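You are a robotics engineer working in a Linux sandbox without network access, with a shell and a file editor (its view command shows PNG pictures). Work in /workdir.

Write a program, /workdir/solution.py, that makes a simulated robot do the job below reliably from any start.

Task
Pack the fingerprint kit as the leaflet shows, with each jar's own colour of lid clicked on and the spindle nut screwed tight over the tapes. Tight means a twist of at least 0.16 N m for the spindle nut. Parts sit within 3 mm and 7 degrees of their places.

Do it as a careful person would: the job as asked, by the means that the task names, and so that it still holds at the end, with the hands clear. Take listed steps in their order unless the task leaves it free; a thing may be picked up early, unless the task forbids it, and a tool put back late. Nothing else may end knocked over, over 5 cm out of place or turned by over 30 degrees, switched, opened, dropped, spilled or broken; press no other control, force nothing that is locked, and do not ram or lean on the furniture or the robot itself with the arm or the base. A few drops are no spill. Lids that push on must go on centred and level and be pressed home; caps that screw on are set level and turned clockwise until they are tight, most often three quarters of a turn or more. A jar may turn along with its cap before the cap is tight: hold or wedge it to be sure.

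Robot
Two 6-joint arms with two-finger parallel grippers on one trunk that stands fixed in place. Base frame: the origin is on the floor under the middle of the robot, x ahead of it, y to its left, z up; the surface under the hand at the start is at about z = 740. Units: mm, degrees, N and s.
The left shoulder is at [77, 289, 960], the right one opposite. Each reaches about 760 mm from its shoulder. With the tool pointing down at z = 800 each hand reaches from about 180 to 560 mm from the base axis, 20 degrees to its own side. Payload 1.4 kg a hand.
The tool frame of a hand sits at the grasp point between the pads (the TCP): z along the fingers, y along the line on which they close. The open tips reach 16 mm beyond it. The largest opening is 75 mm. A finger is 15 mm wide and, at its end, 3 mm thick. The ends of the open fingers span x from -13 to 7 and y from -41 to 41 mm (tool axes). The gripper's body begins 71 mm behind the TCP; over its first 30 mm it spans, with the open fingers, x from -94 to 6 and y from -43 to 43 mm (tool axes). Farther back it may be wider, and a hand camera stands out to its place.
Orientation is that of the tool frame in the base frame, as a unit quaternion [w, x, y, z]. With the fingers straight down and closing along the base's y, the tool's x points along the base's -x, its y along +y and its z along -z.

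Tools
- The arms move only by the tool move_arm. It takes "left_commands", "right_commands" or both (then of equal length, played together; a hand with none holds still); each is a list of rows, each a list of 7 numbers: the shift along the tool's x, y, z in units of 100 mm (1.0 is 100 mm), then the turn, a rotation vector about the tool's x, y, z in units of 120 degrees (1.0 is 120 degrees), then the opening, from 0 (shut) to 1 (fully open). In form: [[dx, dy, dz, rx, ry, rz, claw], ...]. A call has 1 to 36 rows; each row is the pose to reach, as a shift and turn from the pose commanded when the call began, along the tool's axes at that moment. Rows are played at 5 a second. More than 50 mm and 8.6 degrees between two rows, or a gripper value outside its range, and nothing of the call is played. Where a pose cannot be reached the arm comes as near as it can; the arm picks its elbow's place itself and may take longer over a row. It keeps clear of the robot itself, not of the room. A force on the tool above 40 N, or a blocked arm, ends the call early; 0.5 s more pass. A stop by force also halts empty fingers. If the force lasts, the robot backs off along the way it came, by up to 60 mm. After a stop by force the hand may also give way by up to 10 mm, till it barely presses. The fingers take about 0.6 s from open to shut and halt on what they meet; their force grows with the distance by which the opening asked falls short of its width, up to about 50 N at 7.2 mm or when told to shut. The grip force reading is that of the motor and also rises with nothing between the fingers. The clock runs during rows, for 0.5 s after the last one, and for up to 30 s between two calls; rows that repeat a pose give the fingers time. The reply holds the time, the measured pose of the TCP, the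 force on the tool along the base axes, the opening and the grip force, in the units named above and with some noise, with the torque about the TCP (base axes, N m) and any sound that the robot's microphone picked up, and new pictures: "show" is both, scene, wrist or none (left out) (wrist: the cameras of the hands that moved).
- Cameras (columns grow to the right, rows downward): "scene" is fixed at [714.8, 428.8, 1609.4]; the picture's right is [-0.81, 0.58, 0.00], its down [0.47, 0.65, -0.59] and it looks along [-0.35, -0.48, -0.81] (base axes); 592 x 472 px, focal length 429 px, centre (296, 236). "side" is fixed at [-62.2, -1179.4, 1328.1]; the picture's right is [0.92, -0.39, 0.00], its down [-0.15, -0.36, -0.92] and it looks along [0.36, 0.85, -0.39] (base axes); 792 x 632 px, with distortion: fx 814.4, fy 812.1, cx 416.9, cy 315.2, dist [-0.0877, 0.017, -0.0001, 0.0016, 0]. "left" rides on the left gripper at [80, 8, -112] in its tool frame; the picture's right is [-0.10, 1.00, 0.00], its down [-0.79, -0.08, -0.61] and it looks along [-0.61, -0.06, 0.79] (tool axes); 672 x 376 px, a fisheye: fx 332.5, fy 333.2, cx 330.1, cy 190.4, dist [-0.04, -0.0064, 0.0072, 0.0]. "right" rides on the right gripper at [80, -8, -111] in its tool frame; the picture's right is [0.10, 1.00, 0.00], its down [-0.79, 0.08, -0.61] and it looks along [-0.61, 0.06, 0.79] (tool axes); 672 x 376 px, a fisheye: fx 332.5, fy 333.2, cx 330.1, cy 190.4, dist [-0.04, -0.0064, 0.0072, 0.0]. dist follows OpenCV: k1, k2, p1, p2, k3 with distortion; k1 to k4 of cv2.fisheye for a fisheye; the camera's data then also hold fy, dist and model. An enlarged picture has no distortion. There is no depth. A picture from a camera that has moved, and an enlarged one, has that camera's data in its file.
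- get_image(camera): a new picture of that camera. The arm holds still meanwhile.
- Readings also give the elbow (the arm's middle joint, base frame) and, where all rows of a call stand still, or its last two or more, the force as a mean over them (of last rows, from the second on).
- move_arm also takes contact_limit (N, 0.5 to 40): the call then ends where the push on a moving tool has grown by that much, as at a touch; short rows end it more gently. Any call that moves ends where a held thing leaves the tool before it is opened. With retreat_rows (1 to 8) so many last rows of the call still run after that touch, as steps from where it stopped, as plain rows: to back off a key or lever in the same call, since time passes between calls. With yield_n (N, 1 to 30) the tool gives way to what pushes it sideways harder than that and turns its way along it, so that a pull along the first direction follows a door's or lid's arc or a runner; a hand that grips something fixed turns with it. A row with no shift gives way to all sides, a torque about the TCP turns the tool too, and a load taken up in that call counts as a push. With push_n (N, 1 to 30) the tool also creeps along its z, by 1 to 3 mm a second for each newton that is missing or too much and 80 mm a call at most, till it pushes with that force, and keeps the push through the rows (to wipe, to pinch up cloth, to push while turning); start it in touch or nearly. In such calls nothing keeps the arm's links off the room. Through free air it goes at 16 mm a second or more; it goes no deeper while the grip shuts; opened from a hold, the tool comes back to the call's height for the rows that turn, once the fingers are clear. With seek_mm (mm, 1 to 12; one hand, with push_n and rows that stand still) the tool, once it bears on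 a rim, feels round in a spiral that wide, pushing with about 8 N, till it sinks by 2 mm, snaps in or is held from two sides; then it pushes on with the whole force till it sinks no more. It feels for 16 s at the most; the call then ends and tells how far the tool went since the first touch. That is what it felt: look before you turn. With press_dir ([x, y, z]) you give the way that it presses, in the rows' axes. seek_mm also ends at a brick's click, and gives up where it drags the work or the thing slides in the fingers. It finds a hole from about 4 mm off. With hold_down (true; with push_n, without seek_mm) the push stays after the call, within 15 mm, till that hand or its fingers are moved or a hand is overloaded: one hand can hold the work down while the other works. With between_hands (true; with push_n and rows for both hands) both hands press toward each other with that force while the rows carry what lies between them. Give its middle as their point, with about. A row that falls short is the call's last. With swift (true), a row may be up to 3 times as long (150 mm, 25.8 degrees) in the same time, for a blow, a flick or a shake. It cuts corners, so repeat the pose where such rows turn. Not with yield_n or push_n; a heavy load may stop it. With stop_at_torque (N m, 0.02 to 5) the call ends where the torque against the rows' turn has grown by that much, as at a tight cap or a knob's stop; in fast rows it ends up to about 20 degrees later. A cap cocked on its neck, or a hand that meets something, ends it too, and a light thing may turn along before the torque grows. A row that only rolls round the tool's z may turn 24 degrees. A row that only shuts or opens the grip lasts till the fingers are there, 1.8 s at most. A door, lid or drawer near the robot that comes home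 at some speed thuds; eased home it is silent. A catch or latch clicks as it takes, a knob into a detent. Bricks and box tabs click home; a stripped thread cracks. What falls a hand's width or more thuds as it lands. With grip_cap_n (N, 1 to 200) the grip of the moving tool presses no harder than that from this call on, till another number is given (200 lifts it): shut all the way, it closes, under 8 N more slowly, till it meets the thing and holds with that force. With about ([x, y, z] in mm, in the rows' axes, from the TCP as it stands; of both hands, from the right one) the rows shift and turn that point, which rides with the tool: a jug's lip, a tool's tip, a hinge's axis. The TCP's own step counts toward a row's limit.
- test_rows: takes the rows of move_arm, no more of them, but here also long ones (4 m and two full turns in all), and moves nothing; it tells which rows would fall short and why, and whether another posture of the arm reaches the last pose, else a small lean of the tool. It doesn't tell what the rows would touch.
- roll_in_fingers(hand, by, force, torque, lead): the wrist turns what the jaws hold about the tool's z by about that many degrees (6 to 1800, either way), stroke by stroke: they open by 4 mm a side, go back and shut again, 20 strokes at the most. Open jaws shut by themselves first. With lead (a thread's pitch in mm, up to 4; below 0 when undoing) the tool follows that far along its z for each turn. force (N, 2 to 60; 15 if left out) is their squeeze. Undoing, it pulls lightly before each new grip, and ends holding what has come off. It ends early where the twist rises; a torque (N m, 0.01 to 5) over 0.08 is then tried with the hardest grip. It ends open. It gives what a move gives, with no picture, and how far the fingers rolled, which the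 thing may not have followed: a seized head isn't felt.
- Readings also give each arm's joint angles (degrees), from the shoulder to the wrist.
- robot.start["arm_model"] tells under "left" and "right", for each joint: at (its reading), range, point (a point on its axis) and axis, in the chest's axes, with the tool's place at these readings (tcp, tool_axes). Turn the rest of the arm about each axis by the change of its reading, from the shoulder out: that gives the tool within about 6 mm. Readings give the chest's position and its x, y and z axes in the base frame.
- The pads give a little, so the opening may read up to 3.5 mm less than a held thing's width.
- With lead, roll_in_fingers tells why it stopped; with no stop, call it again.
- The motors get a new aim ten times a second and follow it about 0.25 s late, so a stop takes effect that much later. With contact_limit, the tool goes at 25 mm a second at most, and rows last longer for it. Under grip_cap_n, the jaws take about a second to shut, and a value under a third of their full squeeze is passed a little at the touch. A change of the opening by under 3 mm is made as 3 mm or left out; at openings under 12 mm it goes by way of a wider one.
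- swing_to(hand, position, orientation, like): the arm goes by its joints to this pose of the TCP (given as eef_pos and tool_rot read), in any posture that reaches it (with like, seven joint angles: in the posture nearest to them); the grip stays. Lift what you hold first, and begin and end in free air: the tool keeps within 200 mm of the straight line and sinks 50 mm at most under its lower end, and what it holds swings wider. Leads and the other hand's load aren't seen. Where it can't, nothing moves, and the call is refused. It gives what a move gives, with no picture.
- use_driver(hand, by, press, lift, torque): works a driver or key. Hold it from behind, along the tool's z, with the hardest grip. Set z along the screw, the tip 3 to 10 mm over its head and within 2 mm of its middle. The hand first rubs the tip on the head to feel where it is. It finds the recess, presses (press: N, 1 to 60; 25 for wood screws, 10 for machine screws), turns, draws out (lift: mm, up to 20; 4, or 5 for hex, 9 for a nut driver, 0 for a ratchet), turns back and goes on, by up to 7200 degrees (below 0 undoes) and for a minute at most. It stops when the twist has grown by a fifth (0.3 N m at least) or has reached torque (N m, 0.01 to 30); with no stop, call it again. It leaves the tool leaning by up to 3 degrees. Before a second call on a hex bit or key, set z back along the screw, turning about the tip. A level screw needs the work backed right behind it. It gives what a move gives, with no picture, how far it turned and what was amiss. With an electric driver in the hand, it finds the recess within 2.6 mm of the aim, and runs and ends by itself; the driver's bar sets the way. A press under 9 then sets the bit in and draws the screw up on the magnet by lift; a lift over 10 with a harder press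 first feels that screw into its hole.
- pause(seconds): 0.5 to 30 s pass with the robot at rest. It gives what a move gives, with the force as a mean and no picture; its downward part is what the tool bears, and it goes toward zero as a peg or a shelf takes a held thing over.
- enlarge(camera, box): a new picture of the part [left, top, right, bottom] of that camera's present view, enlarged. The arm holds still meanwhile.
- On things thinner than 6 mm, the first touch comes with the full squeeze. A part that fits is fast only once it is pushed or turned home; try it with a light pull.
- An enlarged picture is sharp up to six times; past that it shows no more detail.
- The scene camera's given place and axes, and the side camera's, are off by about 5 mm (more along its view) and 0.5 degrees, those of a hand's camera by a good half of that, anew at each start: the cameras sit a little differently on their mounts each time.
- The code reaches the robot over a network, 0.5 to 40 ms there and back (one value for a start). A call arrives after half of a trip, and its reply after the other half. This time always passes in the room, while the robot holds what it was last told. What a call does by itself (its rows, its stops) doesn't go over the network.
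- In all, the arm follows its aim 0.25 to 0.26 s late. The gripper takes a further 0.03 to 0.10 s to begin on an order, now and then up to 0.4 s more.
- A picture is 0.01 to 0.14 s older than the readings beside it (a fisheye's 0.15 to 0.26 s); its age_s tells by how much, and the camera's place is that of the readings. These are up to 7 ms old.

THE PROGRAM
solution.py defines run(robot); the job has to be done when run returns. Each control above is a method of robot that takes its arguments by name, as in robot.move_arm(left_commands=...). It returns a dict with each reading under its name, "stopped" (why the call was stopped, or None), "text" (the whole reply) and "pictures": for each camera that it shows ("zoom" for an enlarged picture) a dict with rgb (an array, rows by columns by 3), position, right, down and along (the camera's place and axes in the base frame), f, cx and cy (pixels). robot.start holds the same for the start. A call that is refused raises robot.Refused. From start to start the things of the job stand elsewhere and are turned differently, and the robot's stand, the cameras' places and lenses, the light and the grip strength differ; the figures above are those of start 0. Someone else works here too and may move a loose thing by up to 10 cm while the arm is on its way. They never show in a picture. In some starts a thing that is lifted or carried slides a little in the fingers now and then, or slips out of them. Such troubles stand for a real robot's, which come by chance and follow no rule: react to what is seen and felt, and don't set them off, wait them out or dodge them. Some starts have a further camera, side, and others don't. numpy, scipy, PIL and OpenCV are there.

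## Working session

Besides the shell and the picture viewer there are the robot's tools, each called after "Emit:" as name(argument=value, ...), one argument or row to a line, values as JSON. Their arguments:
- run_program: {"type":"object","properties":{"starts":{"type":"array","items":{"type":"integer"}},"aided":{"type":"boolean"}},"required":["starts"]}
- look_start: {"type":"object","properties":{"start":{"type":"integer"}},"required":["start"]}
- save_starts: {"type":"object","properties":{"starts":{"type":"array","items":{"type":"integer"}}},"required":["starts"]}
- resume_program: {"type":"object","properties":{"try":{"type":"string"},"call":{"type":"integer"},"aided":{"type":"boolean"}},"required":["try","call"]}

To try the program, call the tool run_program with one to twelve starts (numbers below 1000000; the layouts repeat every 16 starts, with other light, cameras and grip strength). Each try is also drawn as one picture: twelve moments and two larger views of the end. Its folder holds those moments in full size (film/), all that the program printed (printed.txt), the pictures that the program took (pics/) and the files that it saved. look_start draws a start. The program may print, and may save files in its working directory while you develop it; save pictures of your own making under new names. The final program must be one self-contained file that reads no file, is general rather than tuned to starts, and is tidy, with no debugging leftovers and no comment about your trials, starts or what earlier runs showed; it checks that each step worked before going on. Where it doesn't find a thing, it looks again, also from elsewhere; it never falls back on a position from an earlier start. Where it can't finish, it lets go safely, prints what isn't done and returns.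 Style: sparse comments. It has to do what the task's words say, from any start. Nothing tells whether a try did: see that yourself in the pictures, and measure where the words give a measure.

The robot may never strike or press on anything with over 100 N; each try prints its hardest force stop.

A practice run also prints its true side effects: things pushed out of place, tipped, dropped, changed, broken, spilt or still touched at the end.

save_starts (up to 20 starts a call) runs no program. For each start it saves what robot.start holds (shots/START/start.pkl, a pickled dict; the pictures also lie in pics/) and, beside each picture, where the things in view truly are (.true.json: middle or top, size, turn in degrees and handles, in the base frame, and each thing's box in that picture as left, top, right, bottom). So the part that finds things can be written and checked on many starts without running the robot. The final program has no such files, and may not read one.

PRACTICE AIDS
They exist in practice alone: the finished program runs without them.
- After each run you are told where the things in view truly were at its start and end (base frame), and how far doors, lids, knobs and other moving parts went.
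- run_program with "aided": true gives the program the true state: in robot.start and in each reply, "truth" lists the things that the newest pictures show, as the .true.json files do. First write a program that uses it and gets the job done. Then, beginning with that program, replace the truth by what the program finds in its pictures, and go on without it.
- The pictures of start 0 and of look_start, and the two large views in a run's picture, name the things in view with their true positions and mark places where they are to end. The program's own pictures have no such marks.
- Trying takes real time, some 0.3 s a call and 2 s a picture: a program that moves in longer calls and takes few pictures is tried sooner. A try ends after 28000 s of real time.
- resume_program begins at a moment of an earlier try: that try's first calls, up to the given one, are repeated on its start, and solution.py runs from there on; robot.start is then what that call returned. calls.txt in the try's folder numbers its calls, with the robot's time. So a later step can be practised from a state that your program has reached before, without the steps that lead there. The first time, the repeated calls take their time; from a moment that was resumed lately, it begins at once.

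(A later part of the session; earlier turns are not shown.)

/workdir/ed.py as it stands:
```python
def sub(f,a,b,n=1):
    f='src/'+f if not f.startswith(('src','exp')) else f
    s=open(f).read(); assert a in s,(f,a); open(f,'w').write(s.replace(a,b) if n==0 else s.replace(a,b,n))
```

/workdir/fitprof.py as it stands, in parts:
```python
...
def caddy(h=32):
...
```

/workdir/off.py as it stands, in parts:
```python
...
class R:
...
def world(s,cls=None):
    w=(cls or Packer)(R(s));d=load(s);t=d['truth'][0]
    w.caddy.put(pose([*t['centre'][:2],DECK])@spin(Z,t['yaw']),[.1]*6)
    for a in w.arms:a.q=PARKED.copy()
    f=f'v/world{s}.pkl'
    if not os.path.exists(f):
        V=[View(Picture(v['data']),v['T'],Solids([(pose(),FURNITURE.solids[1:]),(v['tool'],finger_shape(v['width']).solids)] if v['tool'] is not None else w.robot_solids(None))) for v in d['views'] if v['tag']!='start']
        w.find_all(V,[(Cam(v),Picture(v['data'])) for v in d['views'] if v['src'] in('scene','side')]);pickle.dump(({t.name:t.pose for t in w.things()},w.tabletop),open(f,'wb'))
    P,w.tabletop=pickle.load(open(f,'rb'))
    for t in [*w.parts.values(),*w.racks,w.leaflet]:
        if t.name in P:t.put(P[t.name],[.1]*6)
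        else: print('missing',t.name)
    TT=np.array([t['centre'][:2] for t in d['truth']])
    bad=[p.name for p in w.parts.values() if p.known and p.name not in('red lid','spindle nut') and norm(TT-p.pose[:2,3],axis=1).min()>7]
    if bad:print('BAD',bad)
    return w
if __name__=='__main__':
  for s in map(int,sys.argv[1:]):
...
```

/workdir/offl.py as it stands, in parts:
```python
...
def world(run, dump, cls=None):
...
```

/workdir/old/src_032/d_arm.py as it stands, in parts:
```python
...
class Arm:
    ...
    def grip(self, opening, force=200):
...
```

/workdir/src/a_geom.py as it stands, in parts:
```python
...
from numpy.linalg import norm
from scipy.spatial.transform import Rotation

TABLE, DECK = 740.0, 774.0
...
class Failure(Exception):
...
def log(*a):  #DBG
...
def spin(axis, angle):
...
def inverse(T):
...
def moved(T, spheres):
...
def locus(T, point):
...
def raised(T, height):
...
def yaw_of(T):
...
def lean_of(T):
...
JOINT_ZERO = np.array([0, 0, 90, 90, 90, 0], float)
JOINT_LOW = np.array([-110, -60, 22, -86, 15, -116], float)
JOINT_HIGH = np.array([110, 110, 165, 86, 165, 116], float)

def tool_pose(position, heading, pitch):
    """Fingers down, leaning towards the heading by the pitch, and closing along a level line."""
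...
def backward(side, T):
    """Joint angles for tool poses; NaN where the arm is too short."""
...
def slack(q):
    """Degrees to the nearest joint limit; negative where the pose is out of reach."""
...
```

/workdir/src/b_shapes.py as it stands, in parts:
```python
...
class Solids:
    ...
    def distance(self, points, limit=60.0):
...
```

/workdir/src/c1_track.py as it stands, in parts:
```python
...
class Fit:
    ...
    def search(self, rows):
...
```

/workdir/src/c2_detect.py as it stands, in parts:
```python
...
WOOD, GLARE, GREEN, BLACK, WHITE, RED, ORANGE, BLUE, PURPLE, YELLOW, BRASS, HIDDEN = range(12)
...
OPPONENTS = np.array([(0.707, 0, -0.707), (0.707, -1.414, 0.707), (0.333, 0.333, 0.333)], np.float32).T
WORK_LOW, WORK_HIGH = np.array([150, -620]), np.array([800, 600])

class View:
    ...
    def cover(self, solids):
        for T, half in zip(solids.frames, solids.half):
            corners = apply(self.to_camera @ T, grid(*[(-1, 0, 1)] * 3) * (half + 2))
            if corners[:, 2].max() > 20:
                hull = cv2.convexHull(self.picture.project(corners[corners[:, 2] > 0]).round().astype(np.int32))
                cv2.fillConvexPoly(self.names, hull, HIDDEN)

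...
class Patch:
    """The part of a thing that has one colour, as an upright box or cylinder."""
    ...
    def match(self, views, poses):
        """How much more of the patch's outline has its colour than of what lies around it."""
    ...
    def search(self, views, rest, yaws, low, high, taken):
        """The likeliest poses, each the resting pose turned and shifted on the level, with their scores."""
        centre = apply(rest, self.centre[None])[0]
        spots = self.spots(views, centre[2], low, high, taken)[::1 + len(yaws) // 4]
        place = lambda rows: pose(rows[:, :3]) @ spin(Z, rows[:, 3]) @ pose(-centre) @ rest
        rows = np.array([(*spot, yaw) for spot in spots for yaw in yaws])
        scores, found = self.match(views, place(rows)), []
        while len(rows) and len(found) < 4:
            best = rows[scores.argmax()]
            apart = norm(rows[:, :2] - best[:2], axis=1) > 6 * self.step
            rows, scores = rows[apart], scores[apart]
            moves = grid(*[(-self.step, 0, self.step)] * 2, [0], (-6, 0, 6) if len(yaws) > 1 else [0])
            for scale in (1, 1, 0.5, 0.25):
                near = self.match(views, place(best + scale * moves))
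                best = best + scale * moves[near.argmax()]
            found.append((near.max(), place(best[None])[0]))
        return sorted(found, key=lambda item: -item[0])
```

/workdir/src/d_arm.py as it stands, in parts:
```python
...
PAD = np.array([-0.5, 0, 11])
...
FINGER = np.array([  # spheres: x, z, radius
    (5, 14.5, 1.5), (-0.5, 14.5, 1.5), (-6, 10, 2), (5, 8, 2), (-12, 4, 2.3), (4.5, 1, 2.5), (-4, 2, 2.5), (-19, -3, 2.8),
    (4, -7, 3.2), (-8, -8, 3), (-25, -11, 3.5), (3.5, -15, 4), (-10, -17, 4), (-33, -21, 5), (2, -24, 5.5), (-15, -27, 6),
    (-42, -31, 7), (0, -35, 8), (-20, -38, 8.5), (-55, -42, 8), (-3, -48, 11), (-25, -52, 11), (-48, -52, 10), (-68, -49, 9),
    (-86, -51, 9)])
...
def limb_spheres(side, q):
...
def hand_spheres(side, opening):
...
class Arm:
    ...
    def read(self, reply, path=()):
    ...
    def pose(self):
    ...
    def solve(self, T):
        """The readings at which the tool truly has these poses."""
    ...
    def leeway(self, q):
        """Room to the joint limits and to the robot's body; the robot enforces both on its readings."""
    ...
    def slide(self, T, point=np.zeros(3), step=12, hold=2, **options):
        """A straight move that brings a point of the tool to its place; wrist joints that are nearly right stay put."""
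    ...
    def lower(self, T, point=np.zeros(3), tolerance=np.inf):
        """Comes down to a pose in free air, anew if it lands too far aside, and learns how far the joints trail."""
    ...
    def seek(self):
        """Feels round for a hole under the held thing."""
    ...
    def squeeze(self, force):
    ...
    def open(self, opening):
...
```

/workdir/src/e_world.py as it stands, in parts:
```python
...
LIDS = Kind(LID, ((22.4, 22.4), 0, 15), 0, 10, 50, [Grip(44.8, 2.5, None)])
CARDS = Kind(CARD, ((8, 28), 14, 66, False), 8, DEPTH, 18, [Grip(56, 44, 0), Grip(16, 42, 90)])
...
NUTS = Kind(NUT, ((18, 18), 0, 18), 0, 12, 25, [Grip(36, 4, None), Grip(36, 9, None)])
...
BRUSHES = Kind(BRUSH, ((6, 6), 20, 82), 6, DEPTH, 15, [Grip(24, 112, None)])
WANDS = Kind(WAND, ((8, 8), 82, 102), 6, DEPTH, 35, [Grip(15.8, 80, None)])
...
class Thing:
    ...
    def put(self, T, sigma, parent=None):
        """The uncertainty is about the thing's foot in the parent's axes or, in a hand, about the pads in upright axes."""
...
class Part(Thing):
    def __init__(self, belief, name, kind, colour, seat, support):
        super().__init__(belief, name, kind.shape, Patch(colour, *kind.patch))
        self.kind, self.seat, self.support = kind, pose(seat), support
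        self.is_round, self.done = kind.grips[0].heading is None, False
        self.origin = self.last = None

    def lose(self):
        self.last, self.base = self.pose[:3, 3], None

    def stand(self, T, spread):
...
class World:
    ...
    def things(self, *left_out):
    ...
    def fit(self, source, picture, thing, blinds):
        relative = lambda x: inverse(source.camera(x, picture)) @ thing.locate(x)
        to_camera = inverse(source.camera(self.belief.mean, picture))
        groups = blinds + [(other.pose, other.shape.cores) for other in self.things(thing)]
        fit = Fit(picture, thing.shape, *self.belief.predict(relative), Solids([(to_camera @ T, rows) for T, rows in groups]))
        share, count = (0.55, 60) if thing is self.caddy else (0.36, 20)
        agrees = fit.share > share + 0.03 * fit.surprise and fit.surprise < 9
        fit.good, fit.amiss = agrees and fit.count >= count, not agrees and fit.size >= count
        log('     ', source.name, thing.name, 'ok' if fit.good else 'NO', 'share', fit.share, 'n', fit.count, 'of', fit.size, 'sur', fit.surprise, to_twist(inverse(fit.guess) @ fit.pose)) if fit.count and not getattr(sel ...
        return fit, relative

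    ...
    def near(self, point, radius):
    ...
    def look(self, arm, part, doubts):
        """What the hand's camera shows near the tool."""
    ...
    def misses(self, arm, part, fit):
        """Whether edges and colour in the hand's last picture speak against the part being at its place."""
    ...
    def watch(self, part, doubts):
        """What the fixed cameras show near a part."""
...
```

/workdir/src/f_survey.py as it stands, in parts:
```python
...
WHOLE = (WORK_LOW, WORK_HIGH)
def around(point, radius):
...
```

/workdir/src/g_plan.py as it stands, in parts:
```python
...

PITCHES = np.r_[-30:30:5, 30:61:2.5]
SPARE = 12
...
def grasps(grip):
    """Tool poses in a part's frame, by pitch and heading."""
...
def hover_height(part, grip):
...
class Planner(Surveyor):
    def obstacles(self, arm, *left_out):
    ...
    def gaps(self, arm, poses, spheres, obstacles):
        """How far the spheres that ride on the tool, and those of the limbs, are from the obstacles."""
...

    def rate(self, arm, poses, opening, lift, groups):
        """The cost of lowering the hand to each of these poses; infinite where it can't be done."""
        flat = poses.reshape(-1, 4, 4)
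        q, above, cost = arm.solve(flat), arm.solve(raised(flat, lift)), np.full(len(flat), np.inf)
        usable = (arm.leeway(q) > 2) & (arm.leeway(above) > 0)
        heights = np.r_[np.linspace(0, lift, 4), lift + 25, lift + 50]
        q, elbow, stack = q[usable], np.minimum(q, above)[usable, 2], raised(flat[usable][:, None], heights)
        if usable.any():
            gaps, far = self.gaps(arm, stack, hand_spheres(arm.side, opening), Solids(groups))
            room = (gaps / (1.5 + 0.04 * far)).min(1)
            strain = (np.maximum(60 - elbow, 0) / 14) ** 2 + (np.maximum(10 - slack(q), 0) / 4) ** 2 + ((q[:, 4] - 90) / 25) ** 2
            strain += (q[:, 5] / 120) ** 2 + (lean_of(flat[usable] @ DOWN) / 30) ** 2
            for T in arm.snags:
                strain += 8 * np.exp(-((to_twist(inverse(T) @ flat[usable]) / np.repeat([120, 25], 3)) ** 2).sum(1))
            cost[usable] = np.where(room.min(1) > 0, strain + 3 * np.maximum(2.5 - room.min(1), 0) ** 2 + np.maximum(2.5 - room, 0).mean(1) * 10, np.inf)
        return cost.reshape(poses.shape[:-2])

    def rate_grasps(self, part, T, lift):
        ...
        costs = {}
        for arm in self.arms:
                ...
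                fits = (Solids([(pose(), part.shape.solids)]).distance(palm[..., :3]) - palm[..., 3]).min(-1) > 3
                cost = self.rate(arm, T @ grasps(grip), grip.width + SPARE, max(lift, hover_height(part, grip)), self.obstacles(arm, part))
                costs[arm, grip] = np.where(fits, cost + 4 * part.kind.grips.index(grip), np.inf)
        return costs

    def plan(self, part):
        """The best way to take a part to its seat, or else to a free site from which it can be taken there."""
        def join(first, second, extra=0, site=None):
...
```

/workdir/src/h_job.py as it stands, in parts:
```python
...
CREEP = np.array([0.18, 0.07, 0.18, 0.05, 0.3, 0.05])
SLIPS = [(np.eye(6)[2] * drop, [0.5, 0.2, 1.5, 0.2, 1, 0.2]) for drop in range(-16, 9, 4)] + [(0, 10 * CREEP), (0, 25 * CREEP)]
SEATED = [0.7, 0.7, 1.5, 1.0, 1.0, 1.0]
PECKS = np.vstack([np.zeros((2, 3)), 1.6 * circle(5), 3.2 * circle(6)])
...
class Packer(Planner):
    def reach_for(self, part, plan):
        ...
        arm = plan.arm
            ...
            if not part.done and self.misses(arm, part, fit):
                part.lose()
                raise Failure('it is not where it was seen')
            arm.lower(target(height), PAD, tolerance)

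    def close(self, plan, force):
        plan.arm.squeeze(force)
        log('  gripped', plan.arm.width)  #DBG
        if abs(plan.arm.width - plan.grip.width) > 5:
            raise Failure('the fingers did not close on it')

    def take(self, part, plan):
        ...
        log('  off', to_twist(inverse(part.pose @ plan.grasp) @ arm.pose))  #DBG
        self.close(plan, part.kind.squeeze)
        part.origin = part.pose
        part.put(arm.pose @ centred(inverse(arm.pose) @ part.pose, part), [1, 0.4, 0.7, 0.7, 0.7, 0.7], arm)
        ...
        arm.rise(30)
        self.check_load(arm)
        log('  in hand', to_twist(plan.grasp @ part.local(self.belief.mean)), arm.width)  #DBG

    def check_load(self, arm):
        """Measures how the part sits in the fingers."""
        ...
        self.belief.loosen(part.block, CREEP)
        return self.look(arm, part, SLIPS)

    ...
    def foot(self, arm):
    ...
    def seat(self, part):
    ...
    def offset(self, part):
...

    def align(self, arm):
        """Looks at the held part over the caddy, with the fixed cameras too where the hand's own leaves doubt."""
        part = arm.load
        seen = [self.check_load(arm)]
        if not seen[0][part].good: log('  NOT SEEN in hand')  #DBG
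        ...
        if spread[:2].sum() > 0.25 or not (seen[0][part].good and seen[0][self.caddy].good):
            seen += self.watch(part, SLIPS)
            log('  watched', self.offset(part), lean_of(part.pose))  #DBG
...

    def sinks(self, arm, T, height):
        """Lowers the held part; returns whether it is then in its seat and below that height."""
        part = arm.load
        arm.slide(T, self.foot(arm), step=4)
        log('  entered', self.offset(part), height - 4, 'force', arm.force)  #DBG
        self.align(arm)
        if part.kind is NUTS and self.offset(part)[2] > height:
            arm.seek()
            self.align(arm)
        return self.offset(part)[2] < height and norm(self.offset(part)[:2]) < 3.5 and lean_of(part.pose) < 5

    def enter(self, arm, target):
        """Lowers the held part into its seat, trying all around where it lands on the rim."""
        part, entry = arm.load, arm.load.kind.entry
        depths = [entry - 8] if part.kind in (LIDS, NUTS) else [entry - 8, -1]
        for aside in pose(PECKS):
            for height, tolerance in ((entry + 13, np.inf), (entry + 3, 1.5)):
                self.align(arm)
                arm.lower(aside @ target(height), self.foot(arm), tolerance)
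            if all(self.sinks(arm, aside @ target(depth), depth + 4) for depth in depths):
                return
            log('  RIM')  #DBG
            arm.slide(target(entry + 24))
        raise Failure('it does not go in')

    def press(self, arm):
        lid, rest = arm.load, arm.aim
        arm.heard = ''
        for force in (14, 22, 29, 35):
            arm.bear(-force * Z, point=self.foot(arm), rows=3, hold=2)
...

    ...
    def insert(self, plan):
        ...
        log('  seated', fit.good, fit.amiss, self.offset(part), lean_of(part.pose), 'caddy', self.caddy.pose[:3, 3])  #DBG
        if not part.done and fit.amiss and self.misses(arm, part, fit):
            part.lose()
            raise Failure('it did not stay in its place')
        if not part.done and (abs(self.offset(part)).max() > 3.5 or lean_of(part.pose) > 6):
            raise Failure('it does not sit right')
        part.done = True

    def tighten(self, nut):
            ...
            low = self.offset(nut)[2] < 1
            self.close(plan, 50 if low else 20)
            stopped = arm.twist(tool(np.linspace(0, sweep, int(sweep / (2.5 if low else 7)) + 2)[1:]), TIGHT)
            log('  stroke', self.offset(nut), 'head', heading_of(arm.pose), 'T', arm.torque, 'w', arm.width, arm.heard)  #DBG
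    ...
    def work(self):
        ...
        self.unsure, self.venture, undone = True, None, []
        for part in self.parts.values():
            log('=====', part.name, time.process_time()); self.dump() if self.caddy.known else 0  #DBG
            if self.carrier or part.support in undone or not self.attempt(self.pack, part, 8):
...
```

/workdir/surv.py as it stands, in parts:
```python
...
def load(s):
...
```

View /workdir/v/m.png

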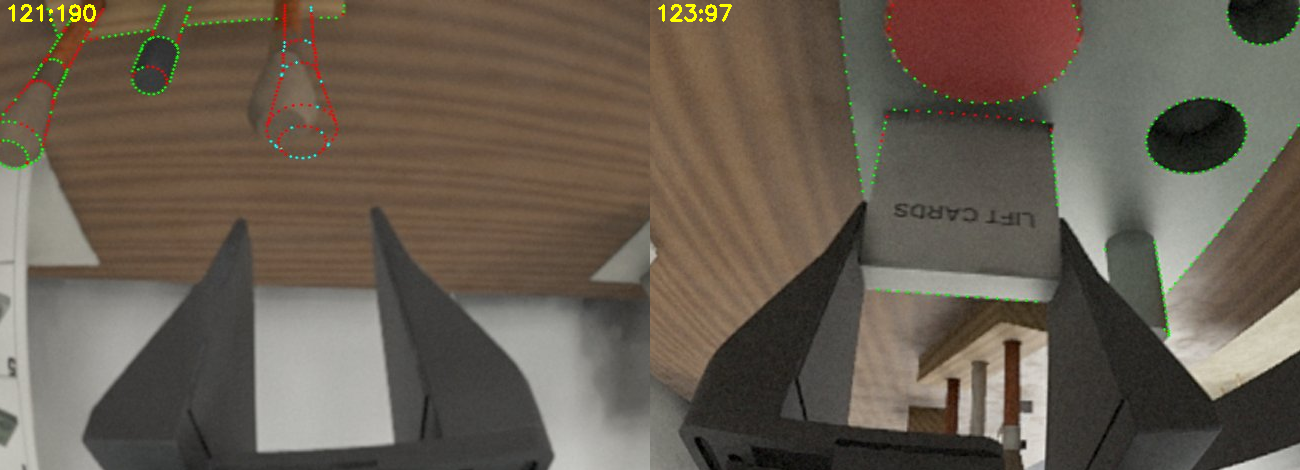

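```bash
cd /workdir && grep -n "FAILURE" -B3 runs/040_start125/log.txt | grep -m2 "shot\|FAIL"; ls runs/040_start125/d*.pkl | tr '\n' ' ' | sed 's/runs.040_start125.//g'; cat > t21.py <<'P'
from offl import *
import sys
w=world('040_start125',sys.argv[1]);nut=w.parts['spindle nut'];arm=w.arms[0]
print(nut.pose[:3,3],w.caddy.pose[:3,3],w.leaflet.pose[:3,3],yaw_of(w.leaflet.pose),w.belief.mean[arm.base],w.belief.mean[arm.errors][:6])
print({j['at'] and 0 or i:j['range'] for i,j in enumerate(w.robot.start['arm_model']['left']['joints'])} if 'joints' in w.robot.start['arm_model']['left'] else w.robot.start['arm_model']['left'])
g=nut.kind.grips[1]
for pitch in (37.5,40,42.5,45,50,55,60):
  for head in (-65,-60,-55,-50,-40,-20):
    T=tool_pose(np.zeros(3),head,pitch)@pose(-PAD);tips=moved(T,np.insert(FINGER[:2],1,0,axis=1));T=pose(nut.pose[:3,3])@raised(T,g.tips-(tips[:,2]-tips[:,3]).min())
    q=arm.solve(T)
    if np.isfinite(q).all():
        sp=np.vstack([moved(T,hand_spheres(1,48)),limb_spheres(1,backward(1,T))]);gaps=Solids(w.obstacles(arm,nut)).distance(sp[:,:3])-sp[:,3]
        print(pitch,head,q,'gap %.1f'%gaps.min(),gaps.argmin(),len(hand_spheres(1,48)),sp[gaps.argmin()], arm.solve(raised(T,40))[2])
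P
python3 t21.py $(ls runs/040_start125/d*.pkl | sed -n 13p | xargs basename) | cut -c1-220
```

```text
1211:FAILURE spindle nut no grip reaches it
1575-   shot 167 t 657.90
d043.pkl d051.pkl d059.pkl d069.pkl d076.pkl d083.pkl d106.pkl d114.pkl d122.pkl d130.pkl d138.pkl d167.pkl d196.pkl d225.pkl d254.pkl d283.pkl d312.pkl d341.pkl d370.pkl d378.pkl d391.pkl d401.pkl d411.pkl [694.21  96.43 740.35] [531.42  57.83 774.11] [745.93 -67.88 745.73] -4.937332486926874 [-3.85 -1.33  3.95  0.02  0.58 -0.03] [ 0.06 -0.15 -0.2  -1.69 -0.15  0.61]
{'at': [33.14, 19.42, 0.0, 83.12, 76.97, 89.54, 32.54], 'range': [[-148.0, 173.0], [-88.0, 118.0], [0.0, 0.0], [2.0, 175.0], [-88.0, 88.0], [2.0, 178.0], [-118.0, 118.0]], 'point': [[60.0, 300.0, -40.9], [76.7, 289.0, 0.
42.5 -20 [16.99 82.2  26.76 29.47 88.15 -2.5 ] gap 4.8 86 87 [563.74 158.28 785.87   7.  ] 20.97892636170659
45 -40 [ 13.83  84.62  22.46  31.78  71.88 -19.45] gap -1.5 86 87 [591.91 199.89 779.64   7.  ] 18.898529311110394
45 -20 [16.95 76.61 39.61 19.7  88.05 -2.43] gap -1.5 86 87 [562.69 158.66 779.64   7.  ] 37.588278961823065
50 -55 [ 11.15  90.64  11.01  38.09  57.93 -32.04] gap -7.8 84 87 [612.35 217.68 767.03   7.  ] nan
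50 -50 [ 11.64  82.44  29.35  25.93  61.58 -27.23] gap -14.1 84 87 [602.1  210.09 767.03   7.  ] 26.461384382881995
50 -40 [ 13.22  75.44  44.51  14.08  69.86 -18.26] gap -14.1 86 87 [590.83 200.79 767.03   7.  ] 43.54479108740822
50 -20 [16.89 71.47 53.41  6.03 87.84 -2.29] gap -14.1 86 87 [561.37 159.14 767.03   7.  ] 52.79415252962108
55 -60 [  9.51  88.65  18.1   31.51  50.71 -35.11] gap 0.5 84 87 [623.09 224.61 754.29   7.  ] 16.623090480240524
55 -55 [ 10.09  80.57  35.97  18.87  54.59 -30.02] gap -7.5 84 87 [612.19 217.92 754.29   7.  ] 35.46527468456392
55 -50 [ 10.87  76.53  44.89  11.4   58.84 -25.29] gap -16.5 84 87 [601.91 210.31 754.29   7.  ] 44.68354068473506
55 -40 [ 12.66  72.04  55.15   1.84  67.95 -16.82] gap -21.2 84 87 [583.54 192.55 754.29   7.  ] 55.175659574749695
55 -20 [16.83 68.84 62.69 -5.63 87.64 -2.12] gap -21.2 84 87 [557.34 148.91 754.29   7.  ] 62.85475554419939
60 -65 [  8.02  91.25  15.21  30.58  43.3  -37.87] gap -6.8 83 87 [630.27 239.47 740.19   7.  ] 15.704871416658937
60 -60 [  8.52  81.65  36.74  15.15  47.22 -32.38] gap -6.8 83 87 [618.04 233.35 740.19   7.  ] 37.39237859596242
60 -55 [  9.28  77.1   46.98   6.24  51.6  -27.41] gap -8.2 84 87 [612.66 217.25 741.53   7.  ] 47.61615264932557
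60 -50 [ 10.14  74.17  53.79  -0.26  56.25 -22.95] gap -16.1 80 87 [601.58 210.71 752.45   7.  ] 54.47473852109807
60 -40 [ 12.11  70.47  62.67  -9.2   66.16 -15.13] gap -19.3 80 87 [583.14 192.89 752.45   7.  ] 63.42557995083908
60 -20 [ 16.77  67.66  69.61 -16.38  87.46  -1.93] gap -19.3 80 87 [556.85 149.08 752.45   7.  ] 70.43399767112538
```

```bash
cd /workdir && cat > /tmp/p6.py <<'P'
from ed import sub
sub('a_geom.py', "from scipy.spatial", "from scipy.optimize import linear_sum_assignment\nfrom scipy.spatial")
sub('a_geom.py', "[-110, -60, 22, -86, 15, -116]", "[-110, -60, 17, -87, 15, -117]")
sub('a_geom.py', "[110, 110, 165, 86, 165, 116]", "[110, 110, 165, 87, 165, 117]")
s=open('src/f_survey.py').read()
i=s.index("        for part in self.parts.values():\n            if part.known and not part.done and part.patch.match")
s=s[:i]+'''        loose = [part for part in self.parts.values() if not part.done]
        gone = [part for part in loose if not part.known or part.patch.match(views, part.pose[None])[0] < 0.15]
        log('gone', [part.name for part in gone])  #DBG
        for part in loose:
            if part.known and any(part.patch.colour == other.patch.colour for other in gone):
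                part.lose()
        self.find(views, {part: around(part.last, 140) for part in loose if not part.known and part.last is not None}, 0.3)
        faint = [part for part in loose if part.kind is WANDS or part.kind is CARDS and part.patch.colour != BLUE]
        self.find(views, {part: WHOLE for part in loose if not part.known and part not in faint})
        for rack, kinds in zip(self.racks, ((BRUSHES, WANDS), (CARDS,))):
            members = [part for part in loose if part.kind in kinds]
            feet = [part.pose[:3, 3] for part in members if part.known]
            self.find(views, {part: around(np.mean(feet, 0), 130) if feet else WHOLE for part in members if not part.known})
            feet = np.array([part.pose[:2, 3] for part in members if part.known])
            if not rack.known and len(feet) == 3:
                along = np.linalg.svd(feet - feet.mean(0))[2][0]
                rack.put(pose([*feet.mean(0), TABLE]) @ spin(Z, np.degrees(np.arctan2(*along[::-1]))), [3, 3, 0.1, 0.05, 0.05, 3])

    def find(self, views, regions, least=0.22):
        """Seeks each part in its region. Things of one colour match each other's places too, so these are shared out jointly."""
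        parts, taken, matches = list(regions), self.taken(), []
        for i, part in enumerate(parts):
            yaws = [0] if part.is_round else range(0, 180, 20)
            for score, T in part.patch.search(views, pose((TABLE + part.kind.foot) * Z), yaws, *regions[part], taken):
                score -= 0.1 * sum(norm(T[:2, 3] - spot[:2]) < 15 for spot in part.denied)
                if score > least and all(norm(T[:2, 3] - other.pose[:2, 3]) > 30 for other in self.parts.values() if other.known):
                    matches.append((score, i, T))
        spots, table, poses = [], np.zeros((len(parts), len(matches))), {}
        for score, i, T in sorted(matches, key=lambda match: -match[0]):
            j = next((j for j, spot in enumerate(spots) if norm(T[:2, 3] - spot) < 30), len(spots))
            spots += [T[:2, 3]] * (j == len(spots))
            table[i, j], poses[i, j] = max((table[i, j], poses.get((i, j))), (score ** 2, T), key=lambda entry: entry[0])
        for i, j in zip(*linear_sum_assignment(table, maximize=True)):
            if table[i, j]:
                parts[i].stand(poses[i, j], 3)
                log('found', parts[i].name, table[i, j] ** 0.5, poses[i, j][:2, 3], yaw_of(poses[i, j]), 'next', np.sort(np.delete(table[i], j))[-2:] ** 0.5)  #DBG
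'''
open('src/f_survey.py','w').write(s)
sub('e_world.py', """        self.origin = self.last = None

    def lose(self):
        self.last, self.base = self.pose[:3, 3], None
""", """        self.origin, self.last, self.denied = None, None, []

    def lose(self):
        self.last, self.base = self.pose[:3, 3], None

    def deny(self, reason):
        self.lose()
        self.denied.append(self.last)
        raise Failure(reason)
""")
sub('e_world.py', """        groups = blinds + [(other.pose, other.shape.cores) for other in self.things(thing)]
""", """        # The line where a part enters the caddy looks like its foot, so the deck hides a little more than it does.
        groups = blinds + [(raised(other.pose, 2.5 * (other is self.caddy)), other.shape.cores) for other in self.things(thing)]
""")
sub('e_world.py', "(0.55, 60) if thing is self.caddy else (0.36, 20)", "(0.55, 60) if thing is self.caddy else (0.36 if isinstance(source, Arm) else 0.6, 20)")
sub('g_plan.py', "np.r_[-30:30:5, 30:61:2.5]", "np.r_[-30:30:5, 30:61:1.25]")
sub('g_plan.py', "def rate(self, arm, poses, opening, lift, groups):", "def rate(self, arm, poses, opening, lift, groups, margin=0):")
sub('g_plan.py', "(arm.leeway(q) > 2) & (arm.leeway(above) > 0)", "(arm.leeway(q) > margin + 0.5) & (arm.leeway(above) > margin)")
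sub('g_plan.py', """                cost = self.rate(arm, T @ grasps(grip), grip.width + SPARE, max(lift, hover_height(part, grip)), self.obstacles(arm, part))
""", """                height = max(lift, hover_height(part, grip))
                cost = self.rate(arm, T @ grasps(grip), grip.width + SPARE, height, self.obstacles(arm, part), margin=2.5)
""")
sub('g_plan.py', "(np.maximum(10 - slack(q), 0) / 4) ** 2", "(np.maximum(11 - slack(q), 0) / 3) ** 2")
sub('g_plan.py', "np.where(room.min(1) > 0, strain", "np.where(room.min(1) > -0.15, strain")
# ---- job
sub('h_job.py', """SLIPS = [(np.eye(6)[2] * drop, [0.5, 0.2, 1.5, 0.2, 1, 0.2]) for drop in range(-16, 9, 4)] + [(0, 10 * CREEP), (0, 25 * CREEP)]
""", """SLIDES = {way: (np.r_[way * Z, 0, 0, 0], [0.5, 0.2, 1.5, 0.2, 1, 0.2]) for way in range(-16, 13, 4)}
SLIPS = [doubt for way, doubt in SLIDES.items() if way <= 0] + [(0, 10 * CREEP)]
KNOCKS = [*SLIDES.values(), (0, 10 * CREEP), (0, 25 * CREEP)]
""")
sub('h_job.py', """                part.lose()
                raise Failure('it is not where it was seen')
""", """                part.deny('it is not where it was seen')
""")
sub('h_job.py', """    def close(self, plan, force):
        plan.arm.squeeze(force)
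        log('  gripped', plan.arm.width)  #DBG
        if abs(plan.arm.width - plan.grip.width) > 5:
            raise Failure('the fingers did not close on it')
""", """    def grips(self, plan, force):
        plan.arm.squeeze(force)
        log('  gripped', plan.arm.width)  #DBG
        return abs(plan.arm.width - plan.grip.width) < 5
""")
sub('h_job.py', """        self.close(plan, part.kind.squeeze)
""", """        if not self.grips(plan, part.kind.squeeze):
            part.deny('the fingers did not close on it')
""")
sub('h_job.py', """            self.close(plan, 50 if low else 20)
""", """            if not self.grips(plan, 50 if low else 20):
                raise Failure('the fingers did not close on it')
""")
sub('h_job.py', """        self.check_load(arm)
        log('  in hand'""", """        self.check_load(arm, KNOCKS)
        log('  in hand'""")
sub('h_job.py', "def check_load(self, arm):", "def check_load(self, arm, doubts=SLIPS):")
sub('h_job.py', "return self.look(arm, part, SLIPS)", "return self.look(arm, part, doubts)")
sub('h_job.py', "def align(self, arm):", "def align(self, arm, doubts):")
sub('h_job.py', "seen = [self.check_load(arm)]", "seen = [self.check_load(arm, doubts)]")
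sub('h_job.py', "seen += self.watch(part, SLIPS)", "seen += self.watch(part, [] if seen[0][part].good else doubts)")
s=open('src/h_job.py').read()
i=s.index("    def sinks("); j=s.index("    def press(")
s=s[:i]+'''    def sinks(self, arm, T, height):
        """Lowers the held part; returns whether nothing held it up, or else whether it is seen in its seat below that height."""
        part, before = arm.load, arm.force[2]
        arm.slide(T, self.foot(arm), step=4)
        miss = locus(arm.pose, self.foot(arm)) - locus(T, self.foot(arm))
        log('  entered', miss, height, 'force', arm.force[2] - before)  #DBG
        if norm(miss / [2, 2, 1]) < 2.3 and arm.force[2] - before < 6 and arm.width > 6:
            return True
        if part.kind is NUTS:
            arm.seek()
        self.align(arm, [])
        return self.offset(part)[2] < height and norm(self.offset(part)[:2]) < 4 and lean_of(part.pose) < 5

    def enter(self, arm, target):
        """Lowers the held part into its seat, trying all around where it lands on the rim."""
        part, entry, doubts = arm.load, arm.load.kind.entry, SLIPS
        stages = [(entry - 8, entry - 4.5)] + [(-0.5, 8)] * (part.kind not in (LIDS, NUTS))
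        for aside in pose(PECKS):
            for height, tolerance in ((entry + 13, np.inf), (entry + 3, 1.5)):
                self.align(arm, doubts)
                arm.lower(aside @ target(height), self.foot(arm), tolerance)
            if all(self.sinks(arm, aside @ target(depth), height) for depth, height in stages):
                return
            log('  RIM')  #DBG
            arm.slide(target(entry + 24))
            doubts = KNOCKS
        raise Failure('it does not go in')

'''+s[j:]
open('src/h_job.py','w').write(s)
sub('h_job.py', """        if not part.done and fit.amiss and self.misses(arm, part, fit):
            part.lose()
            raise Failure('it did not stay in its place')
        if not part.done and (abs(self.offset(part)).max() > 3.5 or lean_of(part.pose) > 6):
            raise Failure('it does not sit right')
        part.done = True
""", """        if not part.done:
            if fit.amiss and self.misses(arm, part, fit):
                part.deny('it did not stay in its place')
            if norm(self.offset(part)) > 8 or lean_of(part.pose) > 8:
                raise Failure('it does not sit right')
            part.put(self.seat(part) @ spin(Z, yaw_of(inverse(self.seat(part)) @ part.pose)), SEATED, self.caddy)
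            part.done = True
""")
sub('h_job.py', """            self.check_load(arm)
            if self.offset(lid)[2] > 1.2:""", """            self.check_load(arm, KNOCKS)
            if self.offset(lid)[2] > 1.2:""")
P
python3 /tmp/p6.py; python3 - <<'P'
s=open('/workdir/off.py').read()
a=s.index("    TT=np.array"); b=s.index("    return w\n")
s=s[:a]+'''    key={'jar':'jar','lid':'lid','cards':'card','box':'ink','tape':'tape','torch':'torch','loupe':'loupe','brush':'brush','wand':'wand'}
    for p in w.parts.values():
        if p.known and p.name not in('red lid','spindle nut'):
            k=p.name.split()[-1];e=min(norm(np.array(t['centre'][:2])-p.pose[:2,3]) for t in d['truth'] if key[k] in t['name'] and (k!='jar' or 'lid' not in t['name']))
            if e>7: print(s,'BAD',p.name,e)
'''+s[b:]
open('/workdir/off.py','w').write(s)
P
rm v/world*.pkl; (timeout 570 python3 off.py 0 1 2 3 4 5 6 7 > /tmp/o1.txt 2>&1 & timeout 570 python3 off.py 13 15 8 9 10 11 12 14 > /tmp/o2.txt 2>&1; wait); cat /tmp/o1.txt /tmp/o2.txt | cut -c1-250
```

```text
0  bjar:L-0/8 wjar:L-5/8 rjar:L15/8 blid:L-0/9 wlid:L5/10 rlid:L20/11 wcar:R5/2 bcar:R10/3 ibox:R20/4 ltap:R25/8 utap:R25/7 snut:L25/6 tor:R15/2 lou:R10/2 obru:L-0/0 ibru:L-0/0 wan:L-5/0 37s
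1  bjar:L33/11 wjar:L20/9 rjar:L-5/8 blid:L41/16 wlid:L20/11 rlid:L10/10 wcar:R30/14 bcar:R30/14 ibox:R31/14 ltap:R-5/5 utap:R-0/3 snut:R10/5 tor:R20/3 lou:R5/1 obru:L49/10 ibru:L42/8 wan:L33/6 32s
2  bjar:L-5/7 wjar:L-10/8 rjar:R-0/7 blid:L38/14 wlid:L15/10 rlid:R38/14 wcar:R-5/4 bcar:R-10/5 ibox:R-5/3 ltap:R34/8 utap:R10/3 snut:R10/5 tor:R25/4 lou:R10/3 obru:L25/3 ibru:L30/5 wan:L36/8 30s
3  bjar:L-10/7 wjar:L-5/8 rjar:L-5/8 blid:L-5/10 wlid:L-5/9 rlid:R-5/9 wcar:R-5/2 bcar:R-5/2 ibox:R-5/2 ltap:R5/5 utap:R-10/3 snut:R35/8 tor:R-5/0 lou:R-5/2 obru:L5/0 ibru:L-0/1 wan:L-5/1 35s
4  bjar:R-5/8 wjar:L31/11 rjar:L-20/9 blid:R5/9 wlid:L33/13 rlid:R15/10 wcar:R25/7 bcar:R31/9 ibox:R38/12 ltap:R15/6 utap:R15/4 snut:R15/5 tor:R-0/1 lou:R10/2 obru:L42/8 ibru:L35/6 wan:L25/4 40s
5  bjar:R53/16 wjar:L42/14 rjar:L42/14 blid:L51/20 wlid:R33/13 rlid:L36/14 wcar:R51/21 bcar:R-0/24>L30/14 ibox:R-5/23>L25/13 ltap:R41/9 utap:L15/4 snut:R51/15 tor:R25/4 lou:R33/7 obru:L46/9 ibru:L40/7 wan:L34/6 42s
6 BAD upper tape 8.355387483534201
6  bjar:L-5/8 wjar:L-5/8 rjar:L-5/7 blid:L-5/10 wlid:L-5/9 rlid:R-10/9 wcar:R-10/1 bcar:R-5/2 ibox:R-5/2 ltap:R-10/5 utap:R-5/3 snut:R-5/4 tor:R-5/1 lou:R15/3 obru:L-0/0 ibru:L-0/0 wan:L-5/1 38s
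7 BAD black jar 208.77237488204298
7  bjar:FAIL wjar:L30/11 rjar:L-10/9 blid:R-5/10 wlid:L30/13 rlid:L35/13 wcar:R-0/1 bcar:R5/2 ibox:R20/4 ltap:R-5/5 utap:R-5/3 snut:R-0/4 tor:R34/6 lou:R10/2 obru:L41/8 ibru:L33/5 wan:L25/4 45s
13  bjar:L-5/8 wjar:L-5/8 rjar:L-5/8 blid:L53/19 wlid:L10/9 rlid:L41/16 wcar:R20/5 bcar:R15/3 ibox:R5/3 ltap:R25/7 utap:R25/5 snut:L42/29 tor:R42/8 lou:L35/7 obru:L30/4 ibru:L30/4 wan:L36/6 44s
15  bjar:L-5/8 wjar:L-5/8 rjar:L42/14 blid:L20/11 wlid:L-5/9 rlid:R-5/9 wcar:R-5/1 bcar:R5/2 ibox:R-5/2 ltap:R-5/5 utap:R-5/3 snut:R-10/7 tor:R-0/1 lou:R-0/2 obru:L5/0 ibru:L10/1 wan:L-5/1 36s
8  bjar:L30/10 wjar:L15/8 rjar:L-0/8 blid:L25/12 wlid:L-5/11 rlid:L-0/9 wcar:R-5/1 bcar:R-0/1 ibox:R5/2 ltap:R5/5 utap:R-10/4 snut:R-5/4 tor:R-10/0 lou:R-5/6 obru:L33/5 ibru:L25/4 wan:L-5/2 31s
9  bjar:L30/11 wjar:L33/11 rjar:L-5/7 blid:L-10/9 wlid:L-5/9 rlid:L44/16 wcar:R-5/3 bcar:R-10/5 ibox:R-0/3 ltap:R-5/5 utap:R-5/3 snut:R25/6 tor:R-5/1 lou:R31/6 obru:L25/3 ibru:L20/3 wan:L20/3 34s
10  bjar:L-5/8 wjar:L-0/8 rjar:L-5/8 blid:L15/10 wlid:L10/10 rlid:L20/11 wcar:R20/6 bcar:R15/4 ibox:R10/3 ltap:R-5/5 utap:R-0/3 snut:L-5/4 tor:L15/2 lou:R5/2 obru:L30/5 ibru:L25/3 wan:L-5/1 40s
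11  bjar:R5/7 wjar:L10/8 rjar:L-5/8 blid:L20/12 wlid:L10/9 rlid:L-0/9 wcar:R25/6 bcar:R33/9 ibox:R40/11 ltap:R-20/8 utap:R25/5 snut:R-20/8 tor:R-0/2 lou:R10/2 obru:L-10/2 ibru:L-5/1 wan:L-10/1 38s
12  bjar:L40/13 wjar:L20/9 rjar:L30/10 blid:L15/10 wlid:L20/11 rlid:R15/10 wcar:R-5/2 bcar:R-0/2 ibox:R-0/2 ltap:R15/6 utap:R15/4 snut:R15/5 tor:R-15/3 lou:R15/3 obru:L36/6 ibru:L38/7 wan:L48/10 31s
14  bjar:L20/9 wjar:L-5/7 rjar:L-5/8 blid:L-5/9 wlid:L34/13 rlid:L10/10 wcar:R-5/1 bcar:R-0/2 ibox:R-5/2 ltap:R-5/5 utap:R-5/3 snut:R-5/4 tor:R25/4 lou:R15/3 obru:L10/1 ibru:L15/1 wan:L15/2 38s
```

```bash
cd /workdir && cat > t22.py <<'P'
import off,f_survey,os,sys,c2_detect
from off import *
orig=Patch.search
cur=[None]
def search(s,*a):
    r=orig(s,*a)
    name=next((t.name for t in cur[0].parts.values() if t.patch is s),None)
    if name and s.colour==BLACK: print('  ',name,' | '.join('%.2f (%.0f,%.0f)'%(sc,*T[:2,3]) for sc,T in r))
    return r
Patch.search=search
class P(Packer):
    def __init__(s,r): super().__init__(r);cur[0]=s
for s in map(int,sys.argv[1:]):
    os.remove(f'v/world{s}.pkl');print(s,[(t['name'],t['centre'][:2]) for t in load(s)['truth'] if 'jar' in t['name'] or 'card' in t['name']])
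    w=world(s,P)
P
python3 t22.py 7 15 13
```

```text
7 [('powder jar', [631.0, 214.0]), ('powder jar', [571.0, 30.0]), ('powder jar', [357.0, 137.0]), ('card pack', [487.0, -380.0]), ('card pack', [471.0, -425.0]), ('jar lid', [252.0, 152.0]), ('jar lid', [312.0, 370.0])]
   black jar 0.66 (164,58) | 0.65 (632,217) | 0.48 (253,157) | 0.47 (302,-507)
   black lid 0.74 (253,153) | 0.63 (157,56) | 0.62 (301,-506) | 0.52 (633,214)
   spindle nut 0.83 (303,-510) | 0.67 (252,152) | 0.61 (634,218) | 0.55 (168,60)
   wand 0.68 (452,204) | 0.13 (518,188) | 0.13 (504,250) | 0.12 (552,260)
   black cards 0.76 (471,-425) | 0.30 (419,-213) | 0.05 (408,-284) | 0.04 (540,-325)
7 BAD black jar 208.77237488204298
15 [('powder jar', [355.0, 224.0]), ('powder jar', [220.0, 146.0]), ('powder jar', [659.0, 82.0]), ('card pack', [471.0, -424.0]), ('card pack', [491.0, -467.0]), ('jar lid', [554.0, 70.0]), ('jar lid', [229.0, 280.0])]
   black jar 0.74 (357,226) | 0.57 (550,68) | 0.51 (203,-147) | 0.44 (504,-468)
   black lid 0.86 (553,71) | 0.66 (197,-155) | 0.52 (353,224) | 0.40 (163,-585)
   spindle nut 0.88 (201,-152) | 0.84 (554,70) | 0.57 (354,230) | 0.36 (502,-461)
   wand 0.66 (445,222) | 0.28 (373,120) | 0.28 (393,246) | 0.25 (400,278)
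   black cards 0.76 (492,-468) | 0.14 (328,-302) | 0.12 (449,-406) | 0.04 (410,-267)
13 [('powder jar', [453.0, 286.0]), ('powder jar', [367.0, 243.0]), ('powder jar', [372.0, 357.0]), ('card pack', [543.0, -245.0]), ('card pack', [544.0, -293.0]), ('jar lid', [729.0, 478.0]), ('jar lid', [477.0, 446.0])]
   black jar 0.75 (454,287) | 0.52 (150,139) | 0.51 (692,99) | 0.51 (727,482)
   black lid 0.82 (729,479) | 0.69 (695,102) | 0.53 (454,287) | 0.47 (143,130)
   spindle nut 0.85 (692,100) | 0.77 (728,478) | 0.50 (148,130) | 0.50 (452,289)
   wand 0.74 (558,347) | 0.26 (588,218) | 0.20 (454,333) | 0.14 (498,249)
   black cards 0.62 (544,-291) | 0.15 (507,-241) | 0.12 (464,-57) | 0.06 (512,-169)
```

```bash
cd /workdir && python3 - <<'P'
from ed import sub
sub('c2_detect.py', "np.array([150, -620])", "np.array([178, -620])")
sub('c2_detect.py', "* (half + 2))", "* (half + 4))")
sub('c2_detect.py', "                best = best + scale * moves[near.argmax()]\n            found.append((near.max(), place(best[None])[0]))\n", "                best = best + scale * moves[near.argmax()]\n            found.append((near.max() * (best[0] > WORK_LOW[0]), place(best[None])[0]))\n")
P
cat > t22.py <<'P'
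import off,f_survey,os,sys,c2_detect
from off import *
orig=Patch.search
cur=[None];R=[]
def search(s,*a):
    r=orig(s,*a)
    part=next((t for t in cur[0].parts.values() if t.patch is s),None)
    if part: R.append((part,r))
    return r
Patch.search=search
class P(Packer):
    def __init__(s,r): super().__init__(r);cur[0]=s
for s in map(int,sys.argv[1:]):
    os.remove(f'v/world{s}.pkl');R.clear()
    w=world(s,P);out=''
    for part,r in R:
        own=max([sc for sc,T in r if part.known and norm(T[:2,3]-part.pose[:2,3])<20],default=0)
        junk=max([(sc,*T[:2,3]) for sc,T in r if all(norm(T[:2,3]-o.pose[:2,3])>25 for o in w.parts.values() if o.known)],default=(0,0,0))
        if own-junk[0]<0.35 or own<0.5: out+=' %s %.2f junk %.2f(%.0f,%.0f);'%(part.name,own,*junk)
    print(s,out)
P
(python3 t22.py 0 1 2 3 4 5 6 7 > /tmp/o1.txt 2>&1 & python3 t22.py 8 9 10 11 12 13 14 15 > /tmp/o2.txt 2>&1; wait); cat /tmp/o1.txt /tmp/o2.txt
```

```text
0 
1  wand 0.61 junk 0.29(637,220); white cards 0.62 junk 0.35(776,-174);
2  white jar 0.47 junk 0.39(385,581); white lid 0.69 junk 0.50(389,506); white cards 0.54 junk 0.19(533,-215);
3  white jar 0.56 junk 0.40(282,578); white lid 0.67 junk 0.44(290,500); lower tape 0.47 junk 0.00(0,0); white cards 0.43 junk 0.11(403,-239);
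4  loupe 0.46 junk 0.17(457,612);
5  white jar 0.51 junk 0.28(385,579); loupe 0.48 junk 0.13(340,-64); wand 0.53 junk 0.25(572,226);
6 BAD black jar 19.31653364924444
6 BAD upper tape 10.606601717798213
6  black jar 0.49 junk 0.00(0,0); white jar 0.46 junk 0.40(274,538); white lid 0.71 junk 0.40(284,591); lower tape 0.41 junk 0.00(0,0); upper tape 0.27 junk 0.00(0,0); loupe 0.67 junk 0.35(221,-183); white cards 0.47 junk 0.18(479,-323);
7  loupe 0.51 junk 0.18(458,563); black cards 0.73 junk 0.43(453,-401);
8  white jar 0.57 junk 0.37(287,583); white lid 0.72 junk 0.43(288,584);
9  white jar 0.69 junk 0.44(386,535);
10  white jar 0.65 junk 0.42(185,50); black lid 0.59 junk 0.25(428,-530);
11 
12  white jar 0.63 junk 0.39(383,441); white lid 0.81 junk 0.49(380,440); loupe 0.56 junk 0.24(523,503);
13  loupe 0.54 junk 0.39(390,-181);
14  white jar 0.80 junk 0.52(180,4); white lid 0.82 junk 0.47(335,489); loupe 0.60 junk 0.33(468,607);
15  upper tape 0.49 junk 0.00(0,0); loupe 0.55 junk 0.21(419,569);
```

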